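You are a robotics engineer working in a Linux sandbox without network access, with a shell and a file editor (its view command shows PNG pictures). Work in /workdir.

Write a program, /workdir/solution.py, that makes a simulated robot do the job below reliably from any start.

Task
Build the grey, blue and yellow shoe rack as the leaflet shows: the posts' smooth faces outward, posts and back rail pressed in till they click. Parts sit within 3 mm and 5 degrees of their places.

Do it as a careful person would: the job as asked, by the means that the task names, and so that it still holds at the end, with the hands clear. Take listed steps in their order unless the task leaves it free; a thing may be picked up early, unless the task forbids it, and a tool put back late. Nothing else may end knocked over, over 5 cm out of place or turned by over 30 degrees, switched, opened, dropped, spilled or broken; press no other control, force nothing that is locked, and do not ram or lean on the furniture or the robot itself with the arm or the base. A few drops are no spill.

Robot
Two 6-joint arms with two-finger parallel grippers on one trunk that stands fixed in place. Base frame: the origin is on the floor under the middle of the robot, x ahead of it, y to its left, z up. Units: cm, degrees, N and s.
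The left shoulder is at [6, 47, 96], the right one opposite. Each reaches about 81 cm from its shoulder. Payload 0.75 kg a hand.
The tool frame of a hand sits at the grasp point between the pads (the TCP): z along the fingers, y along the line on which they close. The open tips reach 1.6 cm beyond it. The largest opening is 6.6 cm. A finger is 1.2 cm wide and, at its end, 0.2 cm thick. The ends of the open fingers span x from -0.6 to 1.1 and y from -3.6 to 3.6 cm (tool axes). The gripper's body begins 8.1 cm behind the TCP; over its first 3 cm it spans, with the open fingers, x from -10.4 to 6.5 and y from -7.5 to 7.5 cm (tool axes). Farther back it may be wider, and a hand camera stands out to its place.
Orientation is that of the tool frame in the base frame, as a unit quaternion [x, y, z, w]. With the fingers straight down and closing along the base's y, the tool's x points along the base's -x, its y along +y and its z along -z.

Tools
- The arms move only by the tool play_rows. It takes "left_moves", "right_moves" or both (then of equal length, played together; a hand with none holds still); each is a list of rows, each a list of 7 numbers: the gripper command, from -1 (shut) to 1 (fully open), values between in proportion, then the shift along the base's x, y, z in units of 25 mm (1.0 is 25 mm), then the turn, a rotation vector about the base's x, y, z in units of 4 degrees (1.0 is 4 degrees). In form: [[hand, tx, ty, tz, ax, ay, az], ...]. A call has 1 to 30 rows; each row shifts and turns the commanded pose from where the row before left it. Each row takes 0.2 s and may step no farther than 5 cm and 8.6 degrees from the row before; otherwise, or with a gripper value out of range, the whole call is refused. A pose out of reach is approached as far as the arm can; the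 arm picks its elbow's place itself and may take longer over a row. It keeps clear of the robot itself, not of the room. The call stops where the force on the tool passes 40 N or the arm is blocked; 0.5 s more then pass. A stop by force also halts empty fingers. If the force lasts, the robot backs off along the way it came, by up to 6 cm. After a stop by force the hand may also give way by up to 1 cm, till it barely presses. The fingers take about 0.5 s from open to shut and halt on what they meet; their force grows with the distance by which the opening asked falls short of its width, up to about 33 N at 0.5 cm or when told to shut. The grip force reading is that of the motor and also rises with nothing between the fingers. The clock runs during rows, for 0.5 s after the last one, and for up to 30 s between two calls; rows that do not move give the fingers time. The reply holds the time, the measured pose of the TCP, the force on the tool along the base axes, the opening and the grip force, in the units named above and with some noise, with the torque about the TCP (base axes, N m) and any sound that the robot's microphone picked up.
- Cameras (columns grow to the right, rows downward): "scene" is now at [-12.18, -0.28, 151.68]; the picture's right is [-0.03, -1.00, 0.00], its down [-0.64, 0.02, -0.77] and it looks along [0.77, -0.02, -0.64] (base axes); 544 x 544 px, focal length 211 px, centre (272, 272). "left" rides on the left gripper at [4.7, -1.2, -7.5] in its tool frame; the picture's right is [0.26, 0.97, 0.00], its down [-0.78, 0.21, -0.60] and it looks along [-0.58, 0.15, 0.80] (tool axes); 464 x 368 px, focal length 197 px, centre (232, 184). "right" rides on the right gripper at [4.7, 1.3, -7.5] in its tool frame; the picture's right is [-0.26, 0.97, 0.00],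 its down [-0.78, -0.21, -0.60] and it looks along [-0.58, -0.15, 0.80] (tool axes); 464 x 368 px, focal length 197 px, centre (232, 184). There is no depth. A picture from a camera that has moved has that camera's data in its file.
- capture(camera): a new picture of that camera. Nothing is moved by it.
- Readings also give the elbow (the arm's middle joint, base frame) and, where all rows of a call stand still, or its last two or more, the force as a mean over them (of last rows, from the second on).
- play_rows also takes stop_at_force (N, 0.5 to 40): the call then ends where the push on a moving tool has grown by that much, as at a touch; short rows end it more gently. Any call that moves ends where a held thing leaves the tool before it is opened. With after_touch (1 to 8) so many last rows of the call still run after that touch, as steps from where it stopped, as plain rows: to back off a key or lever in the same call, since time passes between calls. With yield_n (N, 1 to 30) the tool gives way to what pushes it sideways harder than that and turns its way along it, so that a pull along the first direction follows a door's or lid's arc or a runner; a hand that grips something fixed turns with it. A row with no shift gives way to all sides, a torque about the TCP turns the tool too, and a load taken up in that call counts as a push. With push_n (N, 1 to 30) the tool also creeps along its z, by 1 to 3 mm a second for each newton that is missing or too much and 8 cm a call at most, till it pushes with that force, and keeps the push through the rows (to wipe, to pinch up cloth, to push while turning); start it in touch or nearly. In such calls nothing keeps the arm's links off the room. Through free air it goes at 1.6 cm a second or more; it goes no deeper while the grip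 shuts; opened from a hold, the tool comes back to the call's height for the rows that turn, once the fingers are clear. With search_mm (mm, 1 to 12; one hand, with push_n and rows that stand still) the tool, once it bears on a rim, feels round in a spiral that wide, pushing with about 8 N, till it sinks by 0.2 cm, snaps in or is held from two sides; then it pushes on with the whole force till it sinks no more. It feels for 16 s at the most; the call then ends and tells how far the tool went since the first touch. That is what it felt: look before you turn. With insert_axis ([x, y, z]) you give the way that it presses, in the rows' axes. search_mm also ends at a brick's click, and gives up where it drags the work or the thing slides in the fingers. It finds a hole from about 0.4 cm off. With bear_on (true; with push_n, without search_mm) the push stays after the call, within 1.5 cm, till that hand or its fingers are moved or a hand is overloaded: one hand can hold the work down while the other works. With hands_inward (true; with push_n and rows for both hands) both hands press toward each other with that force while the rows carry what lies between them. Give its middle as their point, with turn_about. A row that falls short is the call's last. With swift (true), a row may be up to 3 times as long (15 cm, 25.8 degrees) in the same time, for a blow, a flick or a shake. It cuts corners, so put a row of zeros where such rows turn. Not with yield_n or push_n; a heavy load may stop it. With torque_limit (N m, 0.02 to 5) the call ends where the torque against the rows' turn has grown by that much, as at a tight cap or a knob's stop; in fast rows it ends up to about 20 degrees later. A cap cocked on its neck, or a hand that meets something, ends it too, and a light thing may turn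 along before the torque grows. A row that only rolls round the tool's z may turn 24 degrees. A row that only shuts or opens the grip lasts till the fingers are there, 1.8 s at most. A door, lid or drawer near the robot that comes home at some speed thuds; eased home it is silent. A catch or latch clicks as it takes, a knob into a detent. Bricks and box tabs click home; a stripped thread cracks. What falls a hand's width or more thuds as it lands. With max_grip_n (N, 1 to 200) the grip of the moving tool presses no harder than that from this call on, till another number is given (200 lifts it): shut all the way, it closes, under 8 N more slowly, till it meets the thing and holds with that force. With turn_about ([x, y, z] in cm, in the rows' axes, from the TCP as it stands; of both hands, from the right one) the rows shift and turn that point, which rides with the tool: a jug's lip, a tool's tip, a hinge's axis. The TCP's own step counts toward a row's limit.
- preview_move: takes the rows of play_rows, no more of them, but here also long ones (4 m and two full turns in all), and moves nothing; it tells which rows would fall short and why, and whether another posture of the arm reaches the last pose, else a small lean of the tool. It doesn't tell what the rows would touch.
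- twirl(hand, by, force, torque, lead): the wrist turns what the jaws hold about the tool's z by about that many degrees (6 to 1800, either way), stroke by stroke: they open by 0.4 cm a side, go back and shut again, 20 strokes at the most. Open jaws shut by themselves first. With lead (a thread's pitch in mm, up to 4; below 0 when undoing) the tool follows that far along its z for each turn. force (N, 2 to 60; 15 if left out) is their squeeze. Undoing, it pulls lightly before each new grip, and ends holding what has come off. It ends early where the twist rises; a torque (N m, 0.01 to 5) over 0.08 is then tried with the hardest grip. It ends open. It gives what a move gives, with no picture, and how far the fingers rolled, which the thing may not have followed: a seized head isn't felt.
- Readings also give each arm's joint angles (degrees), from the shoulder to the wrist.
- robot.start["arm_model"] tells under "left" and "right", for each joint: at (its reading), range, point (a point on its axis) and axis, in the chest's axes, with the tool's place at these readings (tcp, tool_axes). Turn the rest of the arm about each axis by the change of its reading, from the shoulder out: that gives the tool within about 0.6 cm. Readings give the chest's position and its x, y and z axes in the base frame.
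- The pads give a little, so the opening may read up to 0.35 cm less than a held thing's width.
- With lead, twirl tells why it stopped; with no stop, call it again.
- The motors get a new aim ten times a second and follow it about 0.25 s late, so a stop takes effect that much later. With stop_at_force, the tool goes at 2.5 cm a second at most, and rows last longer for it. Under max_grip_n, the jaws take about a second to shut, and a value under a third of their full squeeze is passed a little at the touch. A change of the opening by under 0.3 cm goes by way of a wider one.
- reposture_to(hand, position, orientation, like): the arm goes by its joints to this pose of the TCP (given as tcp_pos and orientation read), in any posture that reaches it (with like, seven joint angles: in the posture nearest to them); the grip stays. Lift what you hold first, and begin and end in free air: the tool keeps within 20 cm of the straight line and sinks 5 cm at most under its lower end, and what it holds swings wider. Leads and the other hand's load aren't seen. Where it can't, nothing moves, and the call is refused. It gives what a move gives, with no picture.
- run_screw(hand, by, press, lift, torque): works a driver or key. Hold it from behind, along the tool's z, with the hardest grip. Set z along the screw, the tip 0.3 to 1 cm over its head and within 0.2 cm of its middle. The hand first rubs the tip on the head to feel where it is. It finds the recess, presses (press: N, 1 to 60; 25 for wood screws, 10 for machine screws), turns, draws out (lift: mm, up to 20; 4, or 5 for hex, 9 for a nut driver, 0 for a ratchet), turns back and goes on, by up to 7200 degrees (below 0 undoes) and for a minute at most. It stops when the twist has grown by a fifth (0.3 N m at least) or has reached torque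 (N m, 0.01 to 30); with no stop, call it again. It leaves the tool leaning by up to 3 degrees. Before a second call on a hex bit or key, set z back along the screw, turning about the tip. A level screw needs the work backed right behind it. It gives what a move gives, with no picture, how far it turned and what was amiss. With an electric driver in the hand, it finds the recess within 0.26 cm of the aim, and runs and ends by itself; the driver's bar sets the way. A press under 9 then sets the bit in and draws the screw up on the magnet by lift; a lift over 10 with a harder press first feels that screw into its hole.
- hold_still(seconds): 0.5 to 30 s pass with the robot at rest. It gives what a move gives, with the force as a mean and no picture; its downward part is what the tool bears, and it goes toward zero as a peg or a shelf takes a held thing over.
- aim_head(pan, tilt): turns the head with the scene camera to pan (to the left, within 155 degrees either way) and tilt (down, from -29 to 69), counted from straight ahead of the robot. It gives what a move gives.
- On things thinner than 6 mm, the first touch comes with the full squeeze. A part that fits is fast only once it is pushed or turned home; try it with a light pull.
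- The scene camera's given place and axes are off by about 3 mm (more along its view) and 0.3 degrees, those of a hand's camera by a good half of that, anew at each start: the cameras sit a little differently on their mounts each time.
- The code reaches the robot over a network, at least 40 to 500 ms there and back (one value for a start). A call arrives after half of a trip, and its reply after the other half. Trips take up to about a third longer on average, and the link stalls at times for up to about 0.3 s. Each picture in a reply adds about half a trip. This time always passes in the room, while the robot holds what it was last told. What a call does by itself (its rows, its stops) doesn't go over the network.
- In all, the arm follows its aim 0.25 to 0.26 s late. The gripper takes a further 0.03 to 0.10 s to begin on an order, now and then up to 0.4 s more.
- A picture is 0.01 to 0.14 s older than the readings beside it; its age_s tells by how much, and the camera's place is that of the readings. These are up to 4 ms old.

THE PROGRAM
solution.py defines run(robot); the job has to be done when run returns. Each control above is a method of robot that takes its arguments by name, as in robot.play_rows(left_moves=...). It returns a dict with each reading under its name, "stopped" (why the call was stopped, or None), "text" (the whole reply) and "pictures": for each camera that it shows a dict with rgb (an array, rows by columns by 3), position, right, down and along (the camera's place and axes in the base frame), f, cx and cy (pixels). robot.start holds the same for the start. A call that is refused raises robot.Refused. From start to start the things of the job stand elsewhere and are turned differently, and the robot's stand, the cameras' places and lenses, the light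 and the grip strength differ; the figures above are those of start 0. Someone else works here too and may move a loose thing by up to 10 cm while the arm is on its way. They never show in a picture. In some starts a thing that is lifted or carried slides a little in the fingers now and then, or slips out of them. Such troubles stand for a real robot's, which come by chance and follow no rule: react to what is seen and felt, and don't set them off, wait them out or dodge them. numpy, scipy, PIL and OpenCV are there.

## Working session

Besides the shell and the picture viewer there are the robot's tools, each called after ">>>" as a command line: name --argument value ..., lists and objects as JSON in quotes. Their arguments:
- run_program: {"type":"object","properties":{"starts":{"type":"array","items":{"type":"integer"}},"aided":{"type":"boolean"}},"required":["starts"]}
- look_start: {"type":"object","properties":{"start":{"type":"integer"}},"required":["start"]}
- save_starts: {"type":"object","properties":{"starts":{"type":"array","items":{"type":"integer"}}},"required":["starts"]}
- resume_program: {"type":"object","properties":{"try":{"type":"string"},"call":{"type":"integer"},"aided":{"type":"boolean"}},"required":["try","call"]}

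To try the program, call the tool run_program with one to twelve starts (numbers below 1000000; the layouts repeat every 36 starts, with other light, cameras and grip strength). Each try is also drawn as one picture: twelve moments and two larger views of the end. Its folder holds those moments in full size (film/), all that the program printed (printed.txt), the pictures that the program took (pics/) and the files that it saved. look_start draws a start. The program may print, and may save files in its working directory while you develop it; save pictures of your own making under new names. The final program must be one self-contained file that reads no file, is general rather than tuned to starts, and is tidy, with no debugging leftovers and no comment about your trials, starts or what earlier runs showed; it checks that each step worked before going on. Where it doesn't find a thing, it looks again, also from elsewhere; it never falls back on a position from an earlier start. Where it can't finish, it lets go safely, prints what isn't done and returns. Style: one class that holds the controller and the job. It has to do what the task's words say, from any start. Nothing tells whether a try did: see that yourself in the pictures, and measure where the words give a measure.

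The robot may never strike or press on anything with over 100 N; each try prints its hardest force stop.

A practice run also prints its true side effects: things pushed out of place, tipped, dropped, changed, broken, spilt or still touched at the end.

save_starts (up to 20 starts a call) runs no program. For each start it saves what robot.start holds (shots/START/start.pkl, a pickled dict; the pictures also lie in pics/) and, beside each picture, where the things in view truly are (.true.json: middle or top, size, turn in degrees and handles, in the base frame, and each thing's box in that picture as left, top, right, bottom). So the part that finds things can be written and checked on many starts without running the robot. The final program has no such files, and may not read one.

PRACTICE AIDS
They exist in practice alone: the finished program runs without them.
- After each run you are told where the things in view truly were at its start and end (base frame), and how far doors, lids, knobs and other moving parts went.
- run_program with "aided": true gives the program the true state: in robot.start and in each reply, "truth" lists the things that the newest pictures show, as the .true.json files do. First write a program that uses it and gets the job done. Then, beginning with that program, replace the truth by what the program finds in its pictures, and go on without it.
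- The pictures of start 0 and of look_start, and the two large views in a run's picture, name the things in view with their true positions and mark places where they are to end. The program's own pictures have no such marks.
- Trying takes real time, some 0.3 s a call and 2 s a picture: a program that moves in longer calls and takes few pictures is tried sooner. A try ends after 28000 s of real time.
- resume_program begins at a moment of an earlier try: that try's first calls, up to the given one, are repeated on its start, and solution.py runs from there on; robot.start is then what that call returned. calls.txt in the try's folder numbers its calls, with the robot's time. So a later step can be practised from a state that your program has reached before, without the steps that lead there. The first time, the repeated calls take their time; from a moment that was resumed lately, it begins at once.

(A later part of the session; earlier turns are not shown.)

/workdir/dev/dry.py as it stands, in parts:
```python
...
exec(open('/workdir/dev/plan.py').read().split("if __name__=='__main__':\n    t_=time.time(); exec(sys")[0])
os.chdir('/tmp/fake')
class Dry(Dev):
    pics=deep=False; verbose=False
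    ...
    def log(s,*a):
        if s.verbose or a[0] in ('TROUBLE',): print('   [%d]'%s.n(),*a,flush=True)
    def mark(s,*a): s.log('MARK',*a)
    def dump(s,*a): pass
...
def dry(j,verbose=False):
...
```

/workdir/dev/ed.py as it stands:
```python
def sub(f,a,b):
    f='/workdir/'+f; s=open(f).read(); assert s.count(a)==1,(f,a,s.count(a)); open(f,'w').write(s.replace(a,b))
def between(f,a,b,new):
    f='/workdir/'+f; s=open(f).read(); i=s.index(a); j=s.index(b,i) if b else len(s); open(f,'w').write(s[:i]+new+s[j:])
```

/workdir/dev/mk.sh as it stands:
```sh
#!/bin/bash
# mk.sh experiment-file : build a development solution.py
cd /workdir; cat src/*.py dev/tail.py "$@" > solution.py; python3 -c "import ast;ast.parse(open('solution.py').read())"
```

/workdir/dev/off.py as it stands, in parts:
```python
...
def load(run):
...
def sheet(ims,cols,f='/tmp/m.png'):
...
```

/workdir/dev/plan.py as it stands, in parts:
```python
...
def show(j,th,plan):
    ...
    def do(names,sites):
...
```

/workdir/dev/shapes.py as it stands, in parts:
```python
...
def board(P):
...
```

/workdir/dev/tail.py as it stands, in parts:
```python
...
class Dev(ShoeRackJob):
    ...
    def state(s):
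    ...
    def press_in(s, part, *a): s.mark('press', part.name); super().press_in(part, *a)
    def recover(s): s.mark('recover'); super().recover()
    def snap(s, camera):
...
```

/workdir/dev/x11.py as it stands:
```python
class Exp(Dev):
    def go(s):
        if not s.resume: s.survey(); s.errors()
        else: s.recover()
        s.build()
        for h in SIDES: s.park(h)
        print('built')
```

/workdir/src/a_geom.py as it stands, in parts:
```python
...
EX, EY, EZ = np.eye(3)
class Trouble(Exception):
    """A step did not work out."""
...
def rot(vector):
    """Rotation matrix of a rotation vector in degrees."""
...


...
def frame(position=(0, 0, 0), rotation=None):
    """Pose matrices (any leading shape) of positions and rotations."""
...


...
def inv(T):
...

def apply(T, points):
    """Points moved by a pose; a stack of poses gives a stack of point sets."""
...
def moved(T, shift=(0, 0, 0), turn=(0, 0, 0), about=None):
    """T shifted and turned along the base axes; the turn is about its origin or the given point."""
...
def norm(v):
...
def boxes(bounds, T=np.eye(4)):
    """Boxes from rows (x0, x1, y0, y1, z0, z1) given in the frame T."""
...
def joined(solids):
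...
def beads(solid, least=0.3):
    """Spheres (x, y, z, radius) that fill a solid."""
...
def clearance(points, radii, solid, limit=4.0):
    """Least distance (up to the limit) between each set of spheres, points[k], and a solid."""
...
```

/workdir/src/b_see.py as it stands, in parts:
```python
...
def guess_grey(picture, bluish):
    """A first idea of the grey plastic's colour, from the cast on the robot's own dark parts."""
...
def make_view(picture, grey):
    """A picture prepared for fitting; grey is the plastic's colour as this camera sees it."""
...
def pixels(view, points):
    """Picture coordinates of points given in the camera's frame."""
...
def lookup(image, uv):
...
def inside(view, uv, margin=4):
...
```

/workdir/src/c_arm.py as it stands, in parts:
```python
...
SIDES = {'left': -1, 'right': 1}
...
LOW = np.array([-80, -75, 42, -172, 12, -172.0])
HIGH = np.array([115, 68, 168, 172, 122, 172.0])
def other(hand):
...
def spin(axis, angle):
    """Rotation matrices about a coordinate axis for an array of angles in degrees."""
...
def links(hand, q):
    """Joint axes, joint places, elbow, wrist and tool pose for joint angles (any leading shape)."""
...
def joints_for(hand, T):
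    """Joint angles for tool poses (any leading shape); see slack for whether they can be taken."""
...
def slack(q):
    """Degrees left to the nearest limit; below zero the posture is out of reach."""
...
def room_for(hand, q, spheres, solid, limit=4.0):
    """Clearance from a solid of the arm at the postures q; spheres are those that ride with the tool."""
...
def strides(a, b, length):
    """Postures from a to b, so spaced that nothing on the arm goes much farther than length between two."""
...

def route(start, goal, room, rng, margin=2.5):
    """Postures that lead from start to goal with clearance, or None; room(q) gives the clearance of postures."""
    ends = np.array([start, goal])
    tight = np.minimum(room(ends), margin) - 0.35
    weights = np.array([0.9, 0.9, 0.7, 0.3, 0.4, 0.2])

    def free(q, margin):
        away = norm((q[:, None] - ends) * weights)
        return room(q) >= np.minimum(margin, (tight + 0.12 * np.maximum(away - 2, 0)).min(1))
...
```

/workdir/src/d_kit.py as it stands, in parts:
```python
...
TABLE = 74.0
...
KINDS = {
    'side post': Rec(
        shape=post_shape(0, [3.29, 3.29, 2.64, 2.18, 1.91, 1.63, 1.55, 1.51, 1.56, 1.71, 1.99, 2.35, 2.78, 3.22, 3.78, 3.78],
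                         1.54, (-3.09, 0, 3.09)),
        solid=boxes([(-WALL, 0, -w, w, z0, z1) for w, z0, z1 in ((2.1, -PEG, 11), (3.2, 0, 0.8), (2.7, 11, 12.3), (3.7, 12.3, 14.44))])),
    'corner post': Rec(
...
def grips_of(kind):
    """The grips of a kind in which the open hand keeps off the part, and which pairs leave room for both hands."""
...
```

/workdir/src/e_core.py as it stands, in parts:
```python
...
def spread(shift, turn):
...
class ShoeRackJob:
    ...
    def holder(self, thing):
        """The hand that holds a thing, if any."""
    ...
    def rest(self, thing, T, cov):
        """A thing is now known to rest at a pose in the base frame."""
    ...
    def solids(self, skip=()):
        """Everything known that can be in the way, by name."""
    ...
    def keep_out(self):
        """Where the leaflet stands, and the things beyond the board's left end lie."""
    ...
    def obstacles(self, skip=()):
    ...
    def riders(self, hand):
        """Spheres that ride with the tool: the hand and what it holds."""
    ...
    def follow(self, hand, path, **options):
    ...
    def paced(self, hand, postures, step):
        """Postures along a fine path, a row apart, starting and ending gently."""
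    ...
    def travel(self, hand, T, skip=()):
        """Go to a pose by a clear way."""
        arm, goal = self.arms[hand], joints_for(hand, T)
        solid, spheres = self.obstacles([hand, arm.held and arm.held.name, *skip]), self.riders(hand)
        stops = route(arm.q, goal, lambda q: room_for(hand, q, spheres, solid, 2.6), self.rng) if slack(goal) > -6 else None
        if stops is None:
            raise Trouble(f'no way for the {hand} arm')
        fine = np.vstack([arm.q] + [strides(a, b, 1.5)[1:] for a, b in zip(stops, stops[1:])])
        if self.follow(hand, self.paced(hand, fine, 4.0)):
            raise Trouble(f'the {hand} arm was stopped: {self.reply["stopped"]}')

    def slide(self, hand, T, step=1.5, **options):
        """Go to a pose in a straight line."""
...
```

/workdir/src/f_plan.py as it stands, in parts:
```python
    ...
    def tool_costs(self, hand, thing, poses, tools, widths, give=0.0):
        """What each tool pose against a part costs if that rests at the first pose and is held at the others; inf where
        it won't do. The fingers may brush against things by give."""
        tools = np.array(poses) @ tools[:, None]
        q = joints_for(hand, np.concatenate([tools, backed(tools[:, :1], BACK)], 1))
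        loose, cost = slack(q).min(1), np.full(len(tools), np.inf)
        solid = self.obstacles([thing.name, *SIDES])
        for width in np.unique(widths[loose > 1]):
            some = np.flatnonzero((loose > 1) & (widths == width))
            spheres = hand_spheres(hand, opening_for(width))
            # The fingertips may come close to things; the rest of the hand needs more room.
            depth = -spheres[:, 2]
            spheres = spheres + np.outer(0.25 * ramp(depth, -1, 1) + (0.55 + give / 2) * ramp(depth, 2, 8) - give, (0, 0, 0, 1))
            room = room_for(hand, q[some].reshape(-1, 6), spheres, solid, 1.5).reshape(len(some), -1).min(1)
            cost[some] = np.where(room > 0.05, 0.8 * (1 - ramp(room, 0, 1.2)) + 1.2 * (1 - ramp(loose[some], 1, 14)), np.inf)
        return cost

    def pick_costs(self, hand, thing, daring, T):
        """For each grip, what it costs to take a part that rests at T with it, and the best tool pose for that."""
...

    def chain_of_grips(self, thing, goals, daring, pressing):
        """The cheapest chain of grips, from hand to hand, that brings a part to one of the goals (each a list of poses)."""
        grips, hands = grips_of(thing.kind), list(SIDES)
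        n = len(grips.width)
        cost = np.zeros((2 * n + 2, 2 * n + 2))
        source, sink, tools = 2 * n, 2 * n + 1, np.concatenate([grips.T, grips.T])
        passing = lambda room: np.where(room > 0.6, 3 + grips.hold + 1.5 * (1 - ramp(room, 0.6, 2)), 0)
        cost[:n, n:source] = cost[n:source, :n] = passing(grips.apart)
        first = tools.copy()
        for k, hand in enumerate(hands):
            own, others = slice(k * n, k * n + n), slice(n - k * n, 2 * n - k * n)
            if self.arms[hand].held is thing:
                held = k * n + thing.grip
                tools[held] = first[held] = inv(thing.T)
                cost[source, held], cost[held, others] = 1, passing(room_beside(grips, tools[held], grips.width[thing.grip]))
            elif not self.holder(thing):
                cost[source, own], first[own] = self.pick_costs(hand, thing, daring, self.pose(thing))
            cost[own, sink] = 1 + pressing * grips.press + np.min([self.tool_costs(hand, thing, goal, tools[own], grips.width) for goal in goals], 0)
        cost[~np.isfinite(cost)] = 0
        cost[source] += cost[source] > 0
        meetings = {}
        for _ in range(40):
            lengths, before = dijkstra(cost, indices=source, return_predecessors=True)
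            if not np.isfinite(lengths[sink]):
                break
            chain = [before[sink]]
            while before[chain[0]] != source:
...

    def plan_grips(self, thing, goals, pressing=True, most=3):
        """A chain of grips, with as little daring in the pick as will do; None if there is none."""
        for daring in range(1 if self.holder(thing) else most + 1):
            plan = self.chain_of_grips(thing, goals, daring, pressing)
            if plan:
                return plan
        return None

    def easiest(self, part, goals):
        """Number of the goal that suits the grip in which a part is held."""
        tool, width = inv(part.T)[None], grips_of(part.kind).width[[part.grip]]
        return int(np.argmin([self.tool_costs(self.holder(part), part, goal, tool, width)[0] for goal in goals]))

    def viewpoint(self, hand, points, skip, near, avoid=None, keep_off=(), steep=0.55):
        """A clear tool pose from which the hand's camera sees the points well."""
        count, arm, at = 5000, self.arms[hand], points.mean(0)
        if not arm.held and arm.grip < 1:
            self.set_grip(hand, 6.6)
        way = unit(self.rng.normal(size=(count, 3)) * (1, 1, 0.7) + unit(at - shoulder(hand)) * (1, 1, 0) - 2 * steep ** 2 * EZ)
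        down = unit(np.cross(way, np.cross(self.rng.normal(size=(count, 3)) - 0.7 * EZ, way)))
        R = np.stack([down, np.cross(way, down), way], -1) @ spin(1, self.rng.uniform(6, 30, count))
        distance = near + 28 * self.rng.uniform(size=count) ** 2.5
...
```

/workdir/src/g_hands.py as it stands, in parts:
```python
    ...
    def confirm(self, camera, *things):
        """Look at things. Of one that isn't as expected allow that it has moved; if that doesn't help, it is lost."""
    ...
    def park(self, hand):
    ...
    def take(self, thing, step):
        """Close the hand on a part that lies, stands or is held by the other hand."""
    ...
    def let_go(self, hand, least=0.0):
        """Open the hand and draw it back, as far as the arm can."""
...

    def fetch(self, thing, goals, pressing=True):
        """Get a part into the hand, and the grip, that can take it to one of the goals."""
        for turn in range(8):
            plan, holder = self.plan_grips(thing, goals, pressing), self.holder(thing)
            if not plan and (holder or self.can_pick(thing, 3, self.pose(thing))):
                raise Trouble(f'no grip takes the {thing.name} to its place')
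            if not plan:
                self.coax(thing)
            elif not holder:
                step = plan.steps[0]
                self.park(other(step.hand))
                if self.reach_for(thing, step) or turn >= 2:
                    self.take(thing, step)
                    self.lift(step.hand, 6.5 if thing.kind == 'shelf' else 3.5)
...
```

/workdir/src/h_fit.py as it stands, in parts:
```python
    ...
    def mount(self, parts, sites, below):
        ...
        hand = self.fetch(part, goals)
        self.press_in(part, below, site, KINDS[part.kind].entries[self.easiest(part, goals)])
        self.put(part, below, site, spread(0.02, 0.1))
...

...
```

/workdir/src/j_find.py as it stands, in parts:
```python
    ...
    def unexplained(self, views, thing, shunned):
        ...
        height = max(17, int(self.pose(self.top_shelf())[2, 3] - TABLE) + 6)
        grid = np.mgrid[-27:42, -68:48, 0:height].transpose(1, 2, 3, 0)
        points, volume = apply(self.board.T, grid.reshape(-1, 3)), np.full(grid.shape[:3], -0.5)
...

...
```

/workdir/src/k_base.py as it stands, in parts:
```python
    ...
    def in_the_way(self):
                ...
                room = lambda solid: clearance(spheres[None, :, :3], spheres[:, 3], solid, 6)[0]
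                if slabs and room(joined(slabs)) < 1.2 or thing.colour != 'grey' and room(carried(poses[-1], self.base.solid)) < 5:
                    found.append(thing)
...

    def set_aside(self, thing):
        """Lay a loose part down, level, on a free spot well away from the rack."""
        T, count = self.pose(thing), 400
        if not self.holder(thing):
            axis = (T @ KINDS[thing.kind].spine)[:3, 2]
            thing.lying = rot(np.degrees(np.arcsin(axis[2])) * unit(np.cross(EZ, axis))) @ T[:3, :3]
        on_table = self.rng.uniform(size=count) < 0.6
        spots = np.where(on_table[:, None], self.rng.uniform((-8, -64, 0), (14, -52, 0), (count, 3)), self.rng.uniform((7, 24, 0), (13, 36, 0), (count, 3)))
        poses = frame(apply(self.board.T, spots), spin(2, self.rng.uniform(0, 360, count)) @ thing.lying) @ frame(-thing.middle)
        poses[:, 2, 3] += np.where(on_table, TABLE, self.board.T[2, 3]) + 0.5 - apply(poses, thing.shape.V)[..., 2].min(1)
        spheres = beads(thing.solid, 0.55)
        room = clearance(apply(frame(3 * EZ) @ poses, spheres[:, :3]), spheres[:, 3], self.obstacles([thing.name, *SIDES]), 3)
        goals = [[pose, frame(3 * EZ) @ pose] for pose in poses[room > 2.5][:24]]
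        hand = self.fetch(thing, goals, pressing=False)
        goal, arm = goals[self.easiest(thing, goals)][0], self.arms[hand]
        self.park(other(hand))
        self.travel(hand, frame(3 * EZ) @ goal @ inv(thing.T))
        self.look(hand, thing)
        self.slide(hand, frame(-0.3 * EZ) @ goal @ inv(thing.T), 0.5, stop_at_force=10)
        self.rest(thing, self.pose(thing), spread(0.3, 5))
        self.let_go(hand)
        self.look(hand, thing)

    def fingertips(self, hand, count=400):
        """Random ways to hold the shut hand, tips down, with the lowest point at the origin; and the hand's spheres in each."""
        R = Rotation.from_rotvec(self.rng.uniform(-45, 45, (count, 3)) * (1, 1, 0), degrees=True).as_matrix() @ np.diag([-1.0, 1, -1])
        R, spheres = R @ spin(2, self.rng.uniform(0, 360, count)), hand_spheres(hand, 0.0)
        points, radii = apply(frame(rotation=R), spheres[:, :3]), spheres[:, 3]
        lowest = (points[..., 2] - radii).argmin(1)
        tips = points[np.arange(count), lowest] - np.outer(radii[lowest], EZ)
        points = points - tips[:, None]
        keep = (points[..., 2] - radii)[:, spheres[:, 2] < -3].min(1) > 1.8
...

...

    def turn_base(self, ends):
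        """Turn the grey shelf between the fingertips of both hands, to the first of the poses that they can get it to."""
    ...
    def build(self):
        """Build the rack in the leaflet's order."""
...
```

```bash
cd /workdir; cat > /tmp/e.py <<'E'
exec(open('/workdir/dev/ed.py').read())
sub('dev/dry.py',"""        if s.verbose or a[0] in ('TROUBLE',): print('   [%d]'%s.n(),*a,flush=True)
""","""        s.lines=getattr(s,'lines',[])+[(s.n(),a)]
        if s.verbose: print('   [%d]'%s.n(),*a,flush=True)
        if a[0]=='TROUBLE':
            for n,b in [l for l in s.lines if l[1][0] not in ('  width','landed','spiral','released')][-s.tail:]: print('   [%d]'%n,*b)
            print('   ',[f.name for f in traceback.extract_tb(a[1].__traceback__)]); raise KeyError(str(a[1]))
    tail=4
""")
sub('src/k_base.py',"if slabs and room(joined(slabs)) < 1.2 or","if self.holder(thing) or slabs and room(joined(slabs)) < 1.2 or")
E
python3 /tmp/e.py; dev/mk.sh dev/x11.py; cat > /tmp/d.py <<'E'
for n in NS:
    d=dry(state('026_start%d'%n)); t0=time.time(); r=''
    try: d.build()
    except KeyError as e: r='FAIL %s'%e
    print(n,r,'shoves',d.shoves,'takes',d.takes,'calls',d.n(),'%.0f s'%(time.time()-t0),flush=True)
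E
(timeout 400 python3 dev/dry.py "NS=(0,5,11,21); exec(open('/tmp/d.py').read())" > /tmp/o1 2>&1 &  timeout 400 python3 dev/dry.py "NS=(22,25,26,29,32); exec(open('/tmp/d.py').read())" > /tmp/o2 2>&1; wait); cat /tmp/o1 /tmp/o2 | cut -c1-200
```

```text
   [56] take left grey corner post 1 [-0.4  0.  12.5] [ 0.  0. -1.] 0.8 at [47. -1. 98.] [ 0.7 -0.4 -0.6]
   [67] take right grey corner post 1 [-1.6  0.   6. ] [ 1.  0. -0.] 3.6 at [49. -8. 92.] [ 0.3  0.9 -0.3]
   [78] take left grey corner post 1 [-0.4  0.  12.5] [ 0.  0. -1.] 0.8 at [49. -0. 93.] [ 0.9 -0.5 -0.2]
   [85] TROUBLE the grey corner post 1 does not come to sit right in the hand
    ['persist', 'place_base', 'place_base', 'set_aside', 'set_aside', 'fetch']
0 FAIL 'the grey corner post 1 does not come to sit right in the hand' shoves 0 takes 8 calls 85 5 s
   [174] MARK press grey side post 1
   [194] MARK lay blue shelf
   [197] take left blue shelf [  1.5 -11.4  -0.8] [0. 1. 0.] 1.7 at [43. 44. 99.] [ 0.  0. -1.]
   [203] TROUBLE no way for the left arm
    ['persist', '<lambda>', 'lay_shelf', 'lay_shelf', 'fetch', 'travel']
5 FAIL 'no way for the left arm' shoves 23 takes 8 calls 203 27 s
   [0] MARK base
   [0] MARK aside grey corner post 1
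   [3] take right grey corner post 1 [-0.   0.   2.7] [-0.9  0.   0.3] 3.6 at [43. -1. 77.] [-0.1  0.4 -0.9]
   [9] TROUBLE no way for the right arm
    ['persist', 'place_base', 'place_base', 'set_aside', 'set_aside', 'travel']
11 FAIL 'no way for the right arm' shoves 0 takes 1 calls 9 4 s
   [57] take left blue corner post 1 [-0.8  0.   3.2] [-0.8  0.   0.6] 3.6 at [44. -7. 89.] [ 0.5 -0.4 -0.8]
   [68] take right blue corner post 1 [-0.8  0.   8.8] [-0.7 -0.  -0.7] 3.6 at [43. -2. 88.] [ 0.   0.8 -0.6]
   [79] take left blue corner post 1 [-0.6 -0.3  2.8] [ 0.  -0.8  0.6] 1.3 at [46.  9. 95.] [-0.2 -0.7 -0.7]
   [86] TROUBLE the blue corner post 1 does not come to sit right in the hand
    ['persist', 'place_base', 'place_base', 'set_aside', 'set_aside', 'fetch']
21 FAIL 'the blue corner post 1 does not come to sit right in the hand' shoves 0 takes 8 calls 86 2 s
38.8 s
   [178] MARK lay blue shelf
   [181] take left blue shelf [  1.5 -11.4  -0.8] [0. 1. 0.] 1.7 at [ 44.  29. 100.] [-0.  0. -1.]
   [191] take right blue shelf [-10.9   1.5  -0.8] [ 1. -0.  0.] 1.7 at [ 43. -18. 100.] [0.6 0.8 0. ]
   [259] TROUBLE the blue shelf does not drop over the tabs
    ['persist', '<lambda>', 'lay_shelf', 'lay_shelf']
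22 FAIL 'the blue shelf does not drop over the tabs' shoves 10 takes 11 calls 259 40 s
   [194] MARK lay blue shelf
   [197] take left blue shelf [  1.5 -11.4  -0.8] [0. 1. 0.] 1.7 at [49. 34. 99.] [ 0.  0. -1.]
   [205] take right blue shelf [-10.9   1.5  -0.8] [ 1. -0.  0.] 1.7 at [42. -2. 97.] [0.9 0.5 0. ]
   [213] TROUBLE no way for the right arm
    ['persist', '<lambda>', 'lay_shelf', 'lay_shelf', 'travel']
25 FAIL 'no way for the right arm' shoves 23 takes 9 calls 213 16 s
   [2] take right grey corner post 2 [-2.2 -2.6 12.5] [ 0.7  0.7 -0. ] 0.8 at [ 50. -22.  77.] [-0.   0.1 -1. ]
   [11] take left grey corner post 2 [-0.8  0.   3.2] [-0.8  0.   0.6] 3.6 at [53.  3. 99.] [ 0.1 -0.9 -0.4]
   [22] take right grey corner post 2 [-1.6  0.   8.8] [ 1.  0. -0.] 3.6 at [ 53.  -5. 104.] [0.3 0.8 0.5]
   [30] TROUBLE no way for the right arm
    ['persist', 'place_base', 'place_base', 'set_aside', 'set_aside', 'travel']
26 FAIL 'no way for the right arm' shoves 0 takes 3 calls 30 5 s
   [131] take left grey side post 1 [-0.4  0.  11.8] [-0.  -0.3 -1. ] 0.8 at [39. 20. 88.] [-0.3  0.  -1. ]
   [137] MARK press grey side post 1
   [156] MARK mount grey side post 1
   [159] TROUBLE no way for the left arm
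    ['persist', '<lambda>', 'mount', 'mount', 'fetch', 'reach_for', 'travel']
29 FAIL 'no way for the left arm' shoves 11 takes 7 calls 159 8 s
   [89] MARK mount grey side post 1
   [92] take left grey side post 2 [-0.4  1.6 12.2] [-0.  -0.3 -0.9] 0.8 at [44. 26. 89.] [-0.3 -0.  -0.9]
   [98] MARK press grey side post 2
   [98] TROUBLE no way for the left arm
    ['persist', '<lambda>', 'mount', 'mount', 'press_in', 'press_in', 'travel']
32 FAIL 'no way for the left arm' shoves 10 takes 4 calls 98 17 s
85.1 s
```

```bash
cd /workdir; cat > /tmp/e.py <<'E'
exec(open('/workdir/dev/ed.py').read())
between('src/k_base.py',"    def set_aside(","    def fingertips(",'''    def set_aside(self, thing):
        """Lay a loose part down on a free spot, well away from the rack, from where it is easy to take."""
        hand, count = self.fetch(thing, []), 4000
        spots = self.rng.uniform((-12, -64, 0), (14, 38, 0), (count, 3))
        faces = np.array([rot((0, 0, roll)) for roll in range(0, 360, 90)]) @ inv(KINDS[thing.kind].spine)[:3, :3]
        faces = faces[np.abs(faces[:, 0, 1 if thing.kind == 'rail' else 0]) > 0.5]
        resting = spin(2, self.rng.uniform(0, 360, count)) @ rot((0, 90, 0)) @ faces[self.rng.integers(2, size=count)]
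        # It may be let go a little askew, and settles by itself.
        askew = self.rng.normal(size=(count, 2)) * (20, 8)
        twists = KINDS[thing.kind].spine[:3, :3] @ spin(2, askew[:, 0]) @ spin(0, askew[:, 1]) @ KINDS[thing.kind].spine[:3, :3].T
        resting, poses = (frame(apply(self.board.T, spots), R) @ frame(-thing.middle) for R in (resting, resting @ twists))
        for T in (resting, poses):
            T[:, 2, 3] += np.where(spots[:, 1] < -44, TABLE, self.board.T[2, 3]) - apply(T, thing.shape.V)[..., 2].min(1)
        spheres = beads(thing.solid, 0.55)
        solid = joined([self.obstacles([thing.name, *SIDES]), boxes([(-25, 17, -23, 23, 0, 30), (-30, 30, -45, -43, 0, 9)], self.board.T)])
        free = np.flatnonzero(clearance(apply(frame(2.5 * EZ) @ poses, spheres[:, :3]), spheres[:, 3], solid, 3) > 2.2)
        widths = np.full(len(free), grips_of(thing.kind).width[thing.grip])
        cost = self.tool_costs(hand, thing, [frame(0.5 * EZ), frame(4 * EZ)], poses[free] @ inv(thing.T), widths) + norm(askew[free] / (20, 8))
        cost = {k: each + min(self.pick_costs(side, thing, 0, resting[k])[0].min() for side in SIDES)
                for each, k in sorted(zip(cost, free))[:20]}
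        k = min(cost, key=cost.get)
        if not np.isfinite(cost[k]):
            raise Trouble(f'there is no spot for the {thing.name}')
        self.park(other(hand))
        self.travel(hand, frame(4 * EZ) @ poses[k] @ inv(thing.T))
        self.slide(hand, frame(0.2 * EZ) @ poses[k] @ inv(thing.T), 0.5, stop_at_force=10)
        self.rest(thing, resting[k], spread(0.5, 6))
        self.let_go(hand)
        self.confirm(hand, thing)

''')
sub('src/f_plan.py',"def chain_of_grips(self, thing, goals, daring, pressing):","def chain_of_grips(self, thing, goals, daring):")
sub('src/f_plan.py',"""            cost[own, sink] = 1 + pressing * grips.press + np.min([self.tool_costs(hand, thing, goal, tools[own], grips.width) for goal in goals], 0)
""","""            placing = [grips.press + self.tool_costs(hand, thing, goal, tools[own], grips.width) for goal in goals]
            cost[own, sink] = 1 + (np.min(placing, 0) if goals else 0)
""")
sub('src/f_plan.py',"def plan_grips(self, thing, goals, pressing=True, most=3):","def plan_grips(self, thing, goals, most=3):")
sub('src/f_plan.py',"daring, pressing)","daring)")
sub('src/g_hands.py',"def fetch(self, thing, goals, pressing=True):","def fetch(self, thing, goals):")
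sub('src/g_hands.py',"self.plan_grips(thing, goals, pressing)","self.plan_grips(thing, goals)")
sub('dev/tail.py',"    def recover(s):",'''    def travel(s, hand, T, *a):
        try: super().travel(hand, T, *a)
        except Trouble as e:
            if 'no way' in str(e):
                arm = s.arms[hand]; sol = s.solids([hand, arm.held and arm.held.name]); sol['keep'] = s.keep_out(); sol['table'] = boxes([(25, 120, -110, 110, 0, s.unseen)]); sol['body'] = boxes([(-40, 22, -62, 62, 0, 84), (-40, -4, -18, 18, 84, 165)])
                for q in (arm.q, joints_for(hand, T)):
                    r = {n: room_for(hand, q[None], s.riders(hand), so)[0] for n, so in sol.items()}; s.log('   noway', links(hand, q).T[:3, 3].round(), q.round(), {n: round(float(v), 1) for n, v in r.items() if v < 2.5})
            raise
    def recover(s):''')
sub('dev/dry.py',"('  width','landed','spiral','released')","('  width','landed','released')")
E
python3 /tmp/e.py; dev/mk.sh dev/x11.py; cat > dev/dry2.sh <<'E'
#!/bin/bash
cd /workdir; (timeout 500 python3 dev/dry.py "NS=($1,); exec(open('/tmp/d.py').read())" > /tmp/o1 2>&1 &  timeout 500 python3 dev/dry.py "NS=($2,); exec(open('/tmp/d.py').read())" > /tmp/o2 2>&1; wait); cat /tmp/o1 /tmp/o2 | cut -c1-200
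E
chmod +x dev/dry2.sh; dev/dry2.sh 0,5,11,21 22,25,26,29,32
```

```text
   [0] MARK base
   [0] MARK aside grey corner post 1
   [2] take right grey corner post 1 [-1.6  0.   8.8] [ 1.  0. -0.] 3.6 at [ 47. -16.  76.] [-0.1  0.  -1. ]
   [8] TROUBLE there is no spot for the grey corner post 1
    ['persist', 'place_base', 'place_base', 'set_aside', 'set_aside']
0 FAIL 'there is no spot for the grey corner post 1' shoves 0 takes 1 calls 8 5 s
   [197] take left blue shelf [  1.5 -11.4  -0.8] [0. 1. 0.] 1.7 at [43. 44. 99.] [ 0.  0. -1.]
   [203]    noway [ 43.  44. 106.] [ 5.  1. 88. -0. 90.  5.] {'board': 2.4}
   [203]    noway [ 44.  19. 105.] [ 14.   8. 114.  92.  62. -28.] {}
   [203] TROUBLE no way for the left arm
    ['persist', '<lambda>', 'lay_shelf', 'lay_shelf', 'fetch', 'travel', 'travel']
5 FAIL 'no way for the left arm' shoves 23 takes 8 calls 203 28 s
   [0] MARK base
   [0] MARK aside grey corner post 1
   [3] take left grey corner post 1 [-0.   0.   3.7] [-0.9 -0.  -0.3] 3.6 at [43.  0. 77.] [-0.  -0.3 -1. ]
   [9] TROUBLE there is no spot for the grey corner post 1
    ['persist', 'place_base', 'place_base', 'set_aside', 'set_aside']
11 FAIL 'there is no spot for the grey corner post 1' shoves 0 takes 1 calls 9 1 s
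   [0] MARK base
   [0] MARK aside blue corner post 1
   [2] take right blue corner post 1 [-0.8  0.   8.8] [-1.  -0.  -0.3] 3.6 at [ 48. -16.  77.] [-0.3  0.3 -0.9]
   [8] TROUBLE there is no spot for the blue corner post 1
    ['persist', 'place_base', 'place_base', 'set_aside', 'set_aside']
21 FAIL 'there is no spot for the blue corner post 1' shoves 0 takes 1 calls 8 1 s
34.9 s
   [2] take right blue corner post 2 [-1.7  0.   2.7] [0.9 0.  0.3] 3.6 at [ 44. -28.  76.] [-0.3 -0.1 -0.9]
   [8]    noway [ 44. -27.  81.] [25. 39. 82.  5. 77. 21.] {}
   [8]    noway [ 44. -75.  80.] [-43.  32.  99.  27.  43. 100.] {}
   [8] TROUBLE no way for the right arm
    ['persist', 'place_base', 'place_base', 'set_aside', 'set_aside', 'travel', 'travel']
22 FAIL 'no way for the right arm' shoves 0 takes 1 calls 8 9 s
   [205] take right blue shelf [-10.9   1.5  -0.8] [ 1. -0.  0.] 1.7 at [42. -2. 97.] [0.9 0.5 0. ]
   [213]    noway [42. -2. 96.] [  62.   31.  108. -138.   56.   71.] {}
   [213]    noway [ 47. -15.  95.] [ 17.  38.  99. 100.  81. -47.] {'grey corner post 1': 2.4, 'grey corner post 2': 2.4, 'grey side post 1': 1.9, 'grey side post 2': 2.3}
   [213] TROUBLE no way for the right arm
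    ['persist', '<lambda>', 'lay_shelf', 'lay_shelf', 'travel', 'travel']
25 FAIL 'no way for the right arm' shoves 23 takes 9 calls 213 22 s
   [2] take right grey corner post 2 [-2.2 -2.6 12.5] [ 0.7  0.7 -0. ] 0.8 at [ 50. -22.  77.] [-0.   0.1 -1. ]
   [8]    noway [ 51. -23.  81.] [27. 41. 78.  6. 60. 15.] {'board': 1.5, 'grey shelf': 2.1}
   [8]    noway [ 40. -67.  80.] [ -16.   24.  117.  -44.   42. -156.] {}
   [8] TROUBLE no way for the right arm
    ['persist', 'place_base', 'place_base', 'set_aside', 'set_aside', 'travel', 'travel']
26 FAIL 'no way for the right arm' shoves 0 takes 1 calls 8 5 s
   [156] MARK mount grey side post 1
   [159]    noway [50. 11. 93.] [  43.   36.   64.  -12.   67. -136.] {'grey side post 1': 2.0}
   [159]    noway [36. 26. 85.] [ 64.  40. 107. -61.  90. -29.] {'grey corner post 2': 1.3, 'grey side post 2': 2.1, 'table': 2.1, 'body': 2.2}
   [159] TROUBLE no way for the left arm
    ['persist', '<lambda>', 'mount', 'mount', 'fetch', 'reach_for', 'travel', 'travel']
29 FAIL 'no way for the left arm' shoves 11 takes 7 calls 159 9 s
   [98] MARK press grey side post 2
   [98]    noway [45. 26. 93.] [25. 31. 72.  8. 94. 24.] {'blue shelf': 1.7}
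   [98]    noway [51.  9. 91.] [  50.   45.   54.  -31.   73. -120.] {'grey shelf': 2.1}
   [98] TROUBLE no way for the left arm
    ['persist', '<lambda>', 'mount', 'mount', 'press_in', 'press_in', 'travel', 'travel']
32 FAIL 'no way for the left arm' shoves 10 takes 4 calls 98 15 s
59.8 s
```

```bash
cd /workdir; cat > /tmp/e.py <<'E'
exec(open('/workdir/dev/ed.py').read())
sub('src/k_base.py',"frame(2.5 * EZ) @ poses, spheres[:, :3]), spheres[:, 3], solid, 3) > 2.2)","frame(3 * EZ) @ poses, spheres[:, :3]), spheres[:, 3], solid, 3) > 2)")
between('src/c_arm.py',"def route(",None,'''def route(hand, start, goal, room, rng, trials=1500):
    """Postures that lead from start to goal with clearance, or None; room(q) gives the clearance of postures.
    Two trees grow toward each other; the clearance asked for is less near tight ends, and shrinks if they fail to meet."""
    ends, weights, margin = np.array([start, goal]), np.array([0.9, 0.9, 0.7, 0.3, 0.4, 0.2]), 2.5
    tight = np.minimum(room(ends), margin) - 0.35

    def advance(a, b):
        """The free part of the straight way from a to b, and whether that is all of it."""
        q = strides(a, b, 1.5)
        for first in range(0, len(q), 16):
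            some = q[first:first + 16]
            free = room(some) >= np.minimum(margin, (tight + 0.1 * np.maximum(norm((some[:, None] - ends) * weights) - 2, 0)).min(1))
            if not free.all():
                return q[:first + free.argmin()], False
        return q, True

    def grow(tree, target):
        """Add a branch toward the target. Gives the way to its end from the root, and whether it got there."""
        way = tree[norm((np.array([way[-1] for way in tree]) - target) * weights).argmin()]
        q, arrived = advance(way[-1], target)
        if arrived or len(q) > 3:
            tree.append(way + [q[-1 if arrived else -2]])
            return tree[-1], arrived
        return None, False

    trees = [[start]], [[goal]]
    for trial in range(trials):
        margin, own, far = max(2.5 - 0.5 * (trial // 150), 1.0), trees[trial % 2], trees[1 - trial % 2]
        target = own[rng.integers(len(own))][-1]
        if not trial:
            target = goal
        elif rng.uniform() < 0.6:
            size = rng.uniform(0.15, 1)
            T = links(hand, target).T @ frame(-12 * size * rng.uniform() * EZ)
            target = joints_for(hand, moved(T, size * (rng.normal(size=3) * 7 + (-3, 0, 16)), size * rng.normal(size=3) * 12))
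        else:
            target = target + rng.uniform() * (far[rng.integers(len(far))][-1] - target) + rng.normal(size=6) * 9 / weights
        way, _ = grow(own, np.clip(target, LOW + 2, HIGH - 2) if trial else target)
        rest, met = grow(far, way[-1]) if way else (None, False)
        if met:
            stops = (way + rest[-2::-1])[::-1 if trial % 2 else 1]
            for _ in range(2):
                marks = np.vstack([strides(a, b, 14)[:-1] for a, b in zip(stops, stops[1:])] + [goal])
                stops, k = [start], 0
                while k < len(marks) - 1:
                    k = next(i for i in range(len(marks) - 1, k, -1) if i == k + 1 or advance(marks[k], marks[i])[1])
                    stops.append(marks[k])
            return stops
    return None
''')
sub('src/e_core.py',"route(arm.q, goal,","route(hand, arm.q, goal,")
sub('src/e_core.py','''        fine = np.vstack([arm.q] + [strides(a, b, 1.5)[1:] for a, b in zip(stops, stops[1:])])
        if self.follow(hand, self.paced(hand, fine, 4.0)):
''','''        if self.follow(hand, np.vstack([self.paced(hand, strides(a, b, 1.5), 4.0) for a, b in zip(stops, stops[1:])])):
''')
sub('dev/dry.py',"    def turn_base(","""    def travel(s,*a):
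        t0=time.time(); n=len(s.robot.calls); super().travel(*a); s.tt=getattr(s,'tt',[])+[(time.time()-t0,sum(len(v) for c in s.robot.calls[n:] for v in c[1].values()))]
    def turn_base(""")
sub('../tmp/d.py',"flush=True","'travel cpu sum %.0f max %.0f rows mean %.0f max %d'%(*(f(d.tt,0)[i] for i,f in ((0,np.sum),(0,np.max),(1,np.mean),(1,np.max))),),flush=True")
E
python3 /tmp/e.py; dev/mk.sh dev/x11.py; dev/dry2.sh 0,5,11,21 22,25,26,29,32
```

```text
   [0] MARK base
   [0] MARK aside grey corner post 1
   [2] take right grey corner post 1 [-1.6  0.   8.8] [ 1.  0. -0.] 3.6 at [ 47. -16.  76.] [-0.1  0.  -1. ]
   [8] TROUBLE there is no spot for the grey corner post 1
    ['persist', 'place_base', 'place_base', 'set_aside', 'set_aside']
0 FAIL 'there is no spot for the grey corner post 1' shoves 0 takes 1 calls 8 4 s travel cpu sum 0 max 0 rows mean 29 max 29
   [269] take right blue shelf [  1.5 -11.4  -0.8] [0. 1. 0.] 1.7 at [ 37.  -2. 109.] [0.9 0.4 0.1]
   [282] take left blue shelf [10.9  1.5 -0.8] [-0.9 -0.4  0. ] 1.7 at [ 34.  10. 106.] [ 0.9 -0.4 -0.1]
   [296] take right blue shelf [  1.5 -11.4  -0.8] [0. 1. 0.] 1.7 at [ 36.   2. 102.] [1.  0.2 0.2]
   [303] TROUBLE the blue shelf does not come to sit right in the hand
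    ['persist', '<lambda>', 'lay_shelf', 'lay_shelf', 'fetch']
5 FAIL 'the blue shelf does not come to sit right in the hand' shoves 23 takes 15 calls 303 9 s travel cpu sum 5 max 0 rows mean 28 max 77
   [0] MARK base
   [0] MARK aside grey corner post 1
   [3] take left grey corner post 1 [-0.   0.   3.7] [-0.9 -0.  -0.3] 3.6 at [43.  0. 77.] [-0.  -0.3 -1. ]
   [9] TROUBLE there is no spot for the grey corner post 1
    ['persist', 'place_base', 'place_base', 'set_aside', 'set_aside']
11 FAIL 'there is no spot for the grey corner post 1' shoves 0 takes 1 calls 9 1 s travel cpu sum 0 max 0 rows mean 14 max 17
   [238] spiral [0.01 0.01 0.01 0.01] [-0.38 -0.49]
   [249] spiral [0.01 0.01 0.01 0.01] [-0.38 -0.49]
   [259] spiral [0.01 0.01 0.01 0.01] [-0.38 -0.49]
   [260] TROUBLE the blue shelf does not drop over the tabs
    ['persist', '<lambda>', 'lay_shelf', 'lay_shelf']
21 FAIL 'the blue shelf does not drop over the tabs' shoves 12 takes 8 calls 260 8 s travel cpu sum 4 max 1 rows mean 29 max 82
22.4 s
   [204] spiral [0.01 0.01 0.01 0.01] [-0.43 -0.4 ]
   [214] spiral [0.01 0.01 0.01 0.01] [-0.43 -0.4 ]
   [225] spiral [0.01 0.01 0.01 0.01] [-0.43 -0.4 ]
   [226] TROUBLE the blue shelf does not drop over the tabs
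    ['persist', '<lambda>', 'lay_shelf', 'lay_shelf']
22 FAIL 'the blue shelf does not drop over the tabs' shoves 10 takes 9 calls 226 11 s travel cpu sum 3 max 1 rows mean 29 max 74
   [253] spiral [0.01 0.01 0.01 0.01] [-0.47 -0.44]
   [263] spiral [0.01 0.01 0.01 0.01] [-0.47 -0.44]
   [272] spiral [0.01 0.01 0.01 0.01] [-0.47 -0.44]
   [273] TROUBLE the blue shelf does not drop over the tabs
    ['persist', '<lambda>', 'lay_shelf', 'lay_shelf']
25 FAIL 'the blue shelf does not drop over the tabs' shoves 23 takes 9 calls 273 6 s travel cpu sum 3 max 0 rows mean 26 max 70
   [2] take right grey corner post 2 [-2.2 -2.6 12.5] [ 0.7  0.7 -0. ] 0.8 at [ 50. -22.  77.] [-0.   0.1 -1. ]
   [13] MARK aside blue corner post 1
   [16] take right blue corner post 1 [-0.8  0.   8.8] [0.9 0.  0.3] 3.6 at [ 35. -15.  76.] [-0.3 -0.  -0.9]
   [22] TROUBLE there is no spot for the blue corner post 1
    ['persist', 'place_base', 'place_base', 'set_aside', 'set_aside']
26 FAIL 'there is no spot for the blue corner post 1' shoves 0 takes 2 calls 22 3 s travel cpu sum 0 max 0 rows mean 36 max 48
   [114] take left grey corner post 2 [-0.8  0.   3.2] [-0.9  0.   0.3] 3.6 at [48. -0. 88.] [ 0.8 -0.5 -0.3]
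   [125] take right grey corner post 2 [-0.6 -0.3  8. ] [-0.  -0.9 -0.5] 1.3 at [50. -8. 96.] [ 0.3  0.5 -0.8]
   [136] take left grey corner post 2 [-0.8  0.   3.2] [0.9 0.  0.3] 3.6 at [50.  4. 91.] [ 0.1 -0.6 -0.8]
   [143] TROUBLE the grey corner post 2 does not come to sit right in the hand
    ['persist', '<lambda>', 'mount', 'mount', 'fetch']
29 FAIL 'the grey corner post 2 does not come to sit right in the hand' shoves 11 takes 9 calls 143 3 s travel cpu sum 2 max 0 rows mean 23 max 45
   [364] spiral [-0. -0.  0.  0.] [-0.42  0.54]
   [374] spiral [-0. -0.  0.  0.] [-0.42  0.54]
   [384] spiral [-0. -0.  0.  0.] [-0.42  0.54]
   [385] TROUBLE the yellow shelf does not drop over the tabs
    ['persist', '<lambda>', 'lay_shelf', 'lay_shelf']
32 FAIL 'the yellow shelf does not drop over the tabs' shoves 10 takes 15 calls 385 14 s travel cpu sum 9 max 1 rows mean 31 max 79
38.5 s
```

```bash
cd /workdir; cat > /tmp/e.py <<'E'
exec(open('/workdir/dev/ed.py').read())
sub('dev/dry.py',"os.chdir('/tmp/fake')\n","os.chdir('/tmp/fake'); G['FRICTION']*=0\n")
sub('dev/dry.py',"    def turn_base(","""    def plan_grips(s,th,*a,**k):
        p=super().plan_grips(th,*a,**k)
        if p and 'most' not in k: s.log('plan',show(s,th,p))
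        return p
    def turn_base(""")
sub('dev/dry.py',"tail=4","tail=7")
sub('src/f_plan.py',"        loose, cost = slack(q).min(1), np.full(len(tools), np.inf)\n","        loose, cost = slack(q).min(1) + 4 * give, np.full(len(tools), np.inf)\n")
sub('src/f_plan.py',"""        it won't do. The fingers may brush against things by give.\"\"\"""","""        it won't do. The margins are less by give.\"\"\"""")
sub('src/f_plan.py',"""            cost[own, sink] = 1 + (np.min(placing, 0) if goals else 0)
""","""            cost[own, sink] = 1 + (np.min(placing, 0) if goals else 0)
            if self.arms[hand].held is thing and goals:
                cost[held, sink] = 1 + grips.press[thing.grip] + self.goal_costs(thing, goals).min()
""")
between('src/f_plan.py',"    def easiest(","    def viewpoint(",'''    def goal_costs(self, part, goals):
        """What each goal costs with the grip in which a part is held."""
        tool, width = inv(part.T)[None], grips_of(part.kind).width[[part.grip]]
        return np.concatenate([self.tool_costs(self.holder(part), part, goal, tool, width, 0.4) for goal in goals])

''')
sub('src/h_fit.py',"self.easiest(part, goals)","self.goal_costs(part, goals).argmin()")
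sub('src/k_base.py',"        k = min(cost, key=cost.get)\n","        k = min(cost, key=cost.get)\n        self.log('aside', len(free), np.isfinite(self.tool_costs(hand, thing, [frame(0.5 * EZ), frame(4 * EZ)], poses[free] @ inv(thing.T), widths)).sum(), np.array(list(cost.values())), spots[k])\n")
E
python3 /tmp/e.py; dev/mk.sh dev/x11.py; dev/dry2.sh 0,5,11,21 22,25,26,29,32
```

```text
0  shoves 23 takes 23 calls 365 22 s travel cpu sum 8 max 1 rows mean 27 max 78
5  shoves 23 takes 19 calls 324 18 s travel cpu sum 11 max 2 rows mean 27 max 84
   [0] MARK base
   [0] MARK aside grey corner post 1
   [0] plan 3.9 l(-0,0,4|-0.9 -0.0 -0.3 w4)
   [3] take left grey corner post 1 [-0.   0.   3.7] [-0.9 -0.  -0.3] 3.6 at [43.  0. 77.] [-0.  -0.3 -1. ]
   [7] plan 3.0 l(-0,0,4|-0.9 -0.0 -0.3 w4)
   [7] aside 442 0 [inf inf inf inf inf inf inf inf inf inf inf inf inf inf inf inf inf inf inf inf] [ 10.29 -60.57   0.  ]
   [7] TROUBLE there is no spot for the grey corner post 1
    ['persist', 'place_base', 'place_base', 'set_aside', 'set_aside']
11 FAIL 'there is no spot for the grey corner post 1' shoves 0 takes 1 calls 7 1 s travel cpu sum 0 max 0 rows mean 14 max 17
21  shoves 12 takes 19 calls 311 19 s travel cpu sum 11 max 3 rows mean 28 max 96
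60.9 s
22  shoves 10 takes 21 calls 310 19 s travel cpu sum 6 max 1 rows mean 28 max 69
25  shoves 23 takes 19 calls 325 14 s travel cpu sum 8 max 1 rows mean 27 max 56
   [6] aside 396 55 [2.24 2.41 2.45 2.46 2.47 2.53 2.62 2.64 2.65 2.68 2.71 3.05 2.89 2.85 2.93 2.97 3.58 3.   3.04 3.04] [-11.19 -55.33   0.  ]
   [11] MARK aside blue corner post 1
   [11] plan 3.3 r(-1,0,9|0.9 0.0 0.3 w4)
   [14] take right blue corner post 1 [-0.8  0.   8.8] [0.9 0.  0.3] 3.6 at [ 35. -15.  76.] [-0.3 -0.  -0.9]
   [18] plan 3.0 r(-1,0,9|0.9 0.0 0.3 w4)
   [18] aside 275 0 [inf inf inf inf inf inf inf inf inf inf inf inf inf inf inf inf inf inf inf inf] [  0.19 -59.9    0.  ]
   [18] TROUBLE there is no spot for the blue corner post 1
    ['persist', 'place_base', 'place_base', 'set_aside', 'set_aside']
26 FAIL 'there is no spot for the blue corner post 1' shoves 0 takes 2 calls 18 3 s travel cpu sum 0 max 0 rows mean 29 max 35
29  shoves 11 takes 18 calls 291 17 s travel cpu sum 7 max 1 rows mean 27 max 64
32  shoves 10 takes 19 calls 294 13 s travel cpu sum 7 max 0 rows mean 28 max 68
66.4 s
```

```bash
cd /workdir; cat > /tmp/s.py <<'E'
ims=[]
for n in (3,22,23,35,11,17):
    st=pickle.load(open(f'/workdir/shots/{n}/start.pkl','rb')); p=st['pictures']['scene']; v=make_view(p,guess_grey(p,.04))
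    T=json.load(open(f'/workdir/shots/{n}/pics/000_scene.true.json'))['things']; b=[t for t in T if t['name']=='rack parts board'][0]['centre']
    y,x=np.meshgrid(np.arange(80,-100,-.4),np.arange(45,-35,-.4)); P=np.dstack([x+b[0],y+b[1],np.full_like(x,74)])
    uv=pixels(v,apply(inv(v.T),P)); im=(lookup(p['rgb'],uv)*inside(v,uv,0)[...,None]).astype(np.uint8)[:,:,::-1].copy()
    cv2.rectangle(im,(int((80+50)/.4),int((45-14)/.4)),(int((80+68)/.4),int((45+12)/.4)),(0,0,255)); ims.append(im)
sheet(ims,2)
E
python3 dev/off.py /tmp/s.py
```

```text
0.6 s
```

View /tmp/m.png

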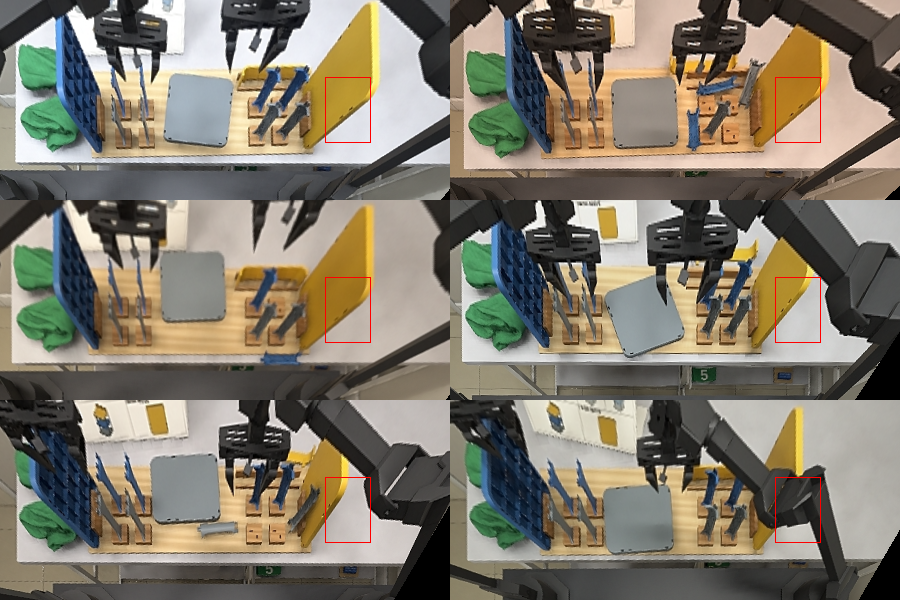

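```bash
cd /workdir; cat > /tmp/e.py <<'E'
exec(open('/workdir/dev/ed.py').read())
between('src/k_base.py',"    def set_aside(","    def fingertips(",'''    def set_aside(self, thing):
        """Lay a loose part down on the bare table beyond the board's right end, where it is easy to take again."""
        count, spine, spheres = 1500, KINDS[thing.kind].spine[:3, :3], beads(thing.solid, 0.55)
        faces = spin(2, 180 * self.rng.integers(2, size=count) + (90 if thing.kind == 'rail' else 0))
        resting = spin(2, self.rng.uniform(0, 360, count)) @ rot((0, 90, 0)) @ faces
        # It may be let go a little askew, and settles by itself.
        askew = self.rng.normal(size=(count, 2))
        spots = apply(self.board.T, self.rng.uniform((-8, -74, 0), (16, -52, 0), (count, 3)))
        resting, poses = (frame(spots, R @ spine.T) @ frame(-thing.middle) for R in (resting, resting @ spin(2, 20 * askew[:, 0]) @ spin(0, 8 * askew[:, 1])))
        for T in (resting, poses):
            T[:, 2, 3] += TABLE - apply(T, thing.shape.V)[..., 2].min(1)
        others = joined(self.solids([thing.name, *SIDES]).values())
        free = np.flatnonzero(clearance(apply(poses, spheres[:, :3]), spheres[:, 3], others, 5) > 4.5)
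        hand = self.fetch(thing, [[frame(1.5 * EZ) @ T] for T in resting[free[:16]]])
        tools, riders = poses[free] @ inv(thing.T), self.riders(hand)
        rise = TABLE - (apply(tools, riders[:, :3])[..., 2] - riders[:, 3]).min(1)
        tools[:, 2, 3] += np.clip(rise, 0, 1.5)
        cost = self.tool_costs(hand, thing, [frame(0.5 * EZ), frame(4 * EZ)], tools, np.full(len(free), grips_of(thing.kind).width[thing.grip]))
        cost += norm(askew[free]) + rise
        cost = {k: cost[k] + self.pick_costs(hand, thing, 0, resting[free[k]])[0].min() for k in np.argsort(cost)[:20]}
        k = min(cost, key=cost.get)
        if not np.isfinite(cost[k]):
            raise Trouble(f'there is no spot for the {thing.name}')
        self.travel(hand, frame(4 * EZ) @ tools[k])
        self.slide(hand, frame(0.3 * EZ) @ tools[k], 0.5, stop_at_force=10)
        self.rest(thing, resting[free[k]], spread(0.5, 6))
        self.let_go(hand)
        self.confirm(hand, thing)

''')
sub('src/j_find.py',"np.mgrid[-27:42, -68:48, 0:height]","np.mgrid[-27:42, -84:48, 0:height]")
E
python3 /tmp/e.py; dev/mk.sh dev/x11.py; dev/dry2.sh 0,11,21 22,26,19
```

```text
0  shoves 23 takes 24 calls 385 25 s travel cpu sum 9 max 1 rows mean 27 max 90
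11  shoves 22 takes 20 calls 330 16 s travel cpu sum 8 max 1 rows mean 28 max 88
21  shoves 12 takes 19 calls 311 15 s travel cpu sum 8 max 1 rows mean 29 max 81
56.3 s
22  shoves 10 takes 21 calls 312 22 s travel cpu sum 9 max 1 rows mean 28 max 65
   [57] take right grey corner post 2 [-1.6  0.   6. ] [ 1.  0. -0.] 3.6 at [ 51. -75.  76.] [ 0.  0. -1.]
   [61] plan 7.1 r(-2,0,6|1.0 0.0 -0.0 w4) > l(-0,0,12|0.0 0.0 -1.0 w1)
   [66] take left grey corner post 2 [-0.4  0.  12.5] [ 0.  0. -1.] 0.8 at [44. -1. 95.] [ 0.9 -0.4 -0.4]
   [71] plan 4.0 l(-0,0,12|0.0 0.0 -1.0 w1)
   [71] MARK press grey corner post 2
   [83] MARK mount grey corner post 1
   [83] TROUBLE the grey corner post 1 is out of reach
    ['persist', '<lambda>', 'mount', 'mount', 'fetch', 'coax', 'drag', 'drag']
26 FAIL 'the grey corner post 1 is out of reach' shoves 32 takes 4 calls 83 7 s travel cpu sum 2 max 0 rows mean 28 max 47
19  shoves 22 takes 22 calls 348 15 s travel cpu sum 7 max 1 rows mean 27 max 76
44.5 s
```

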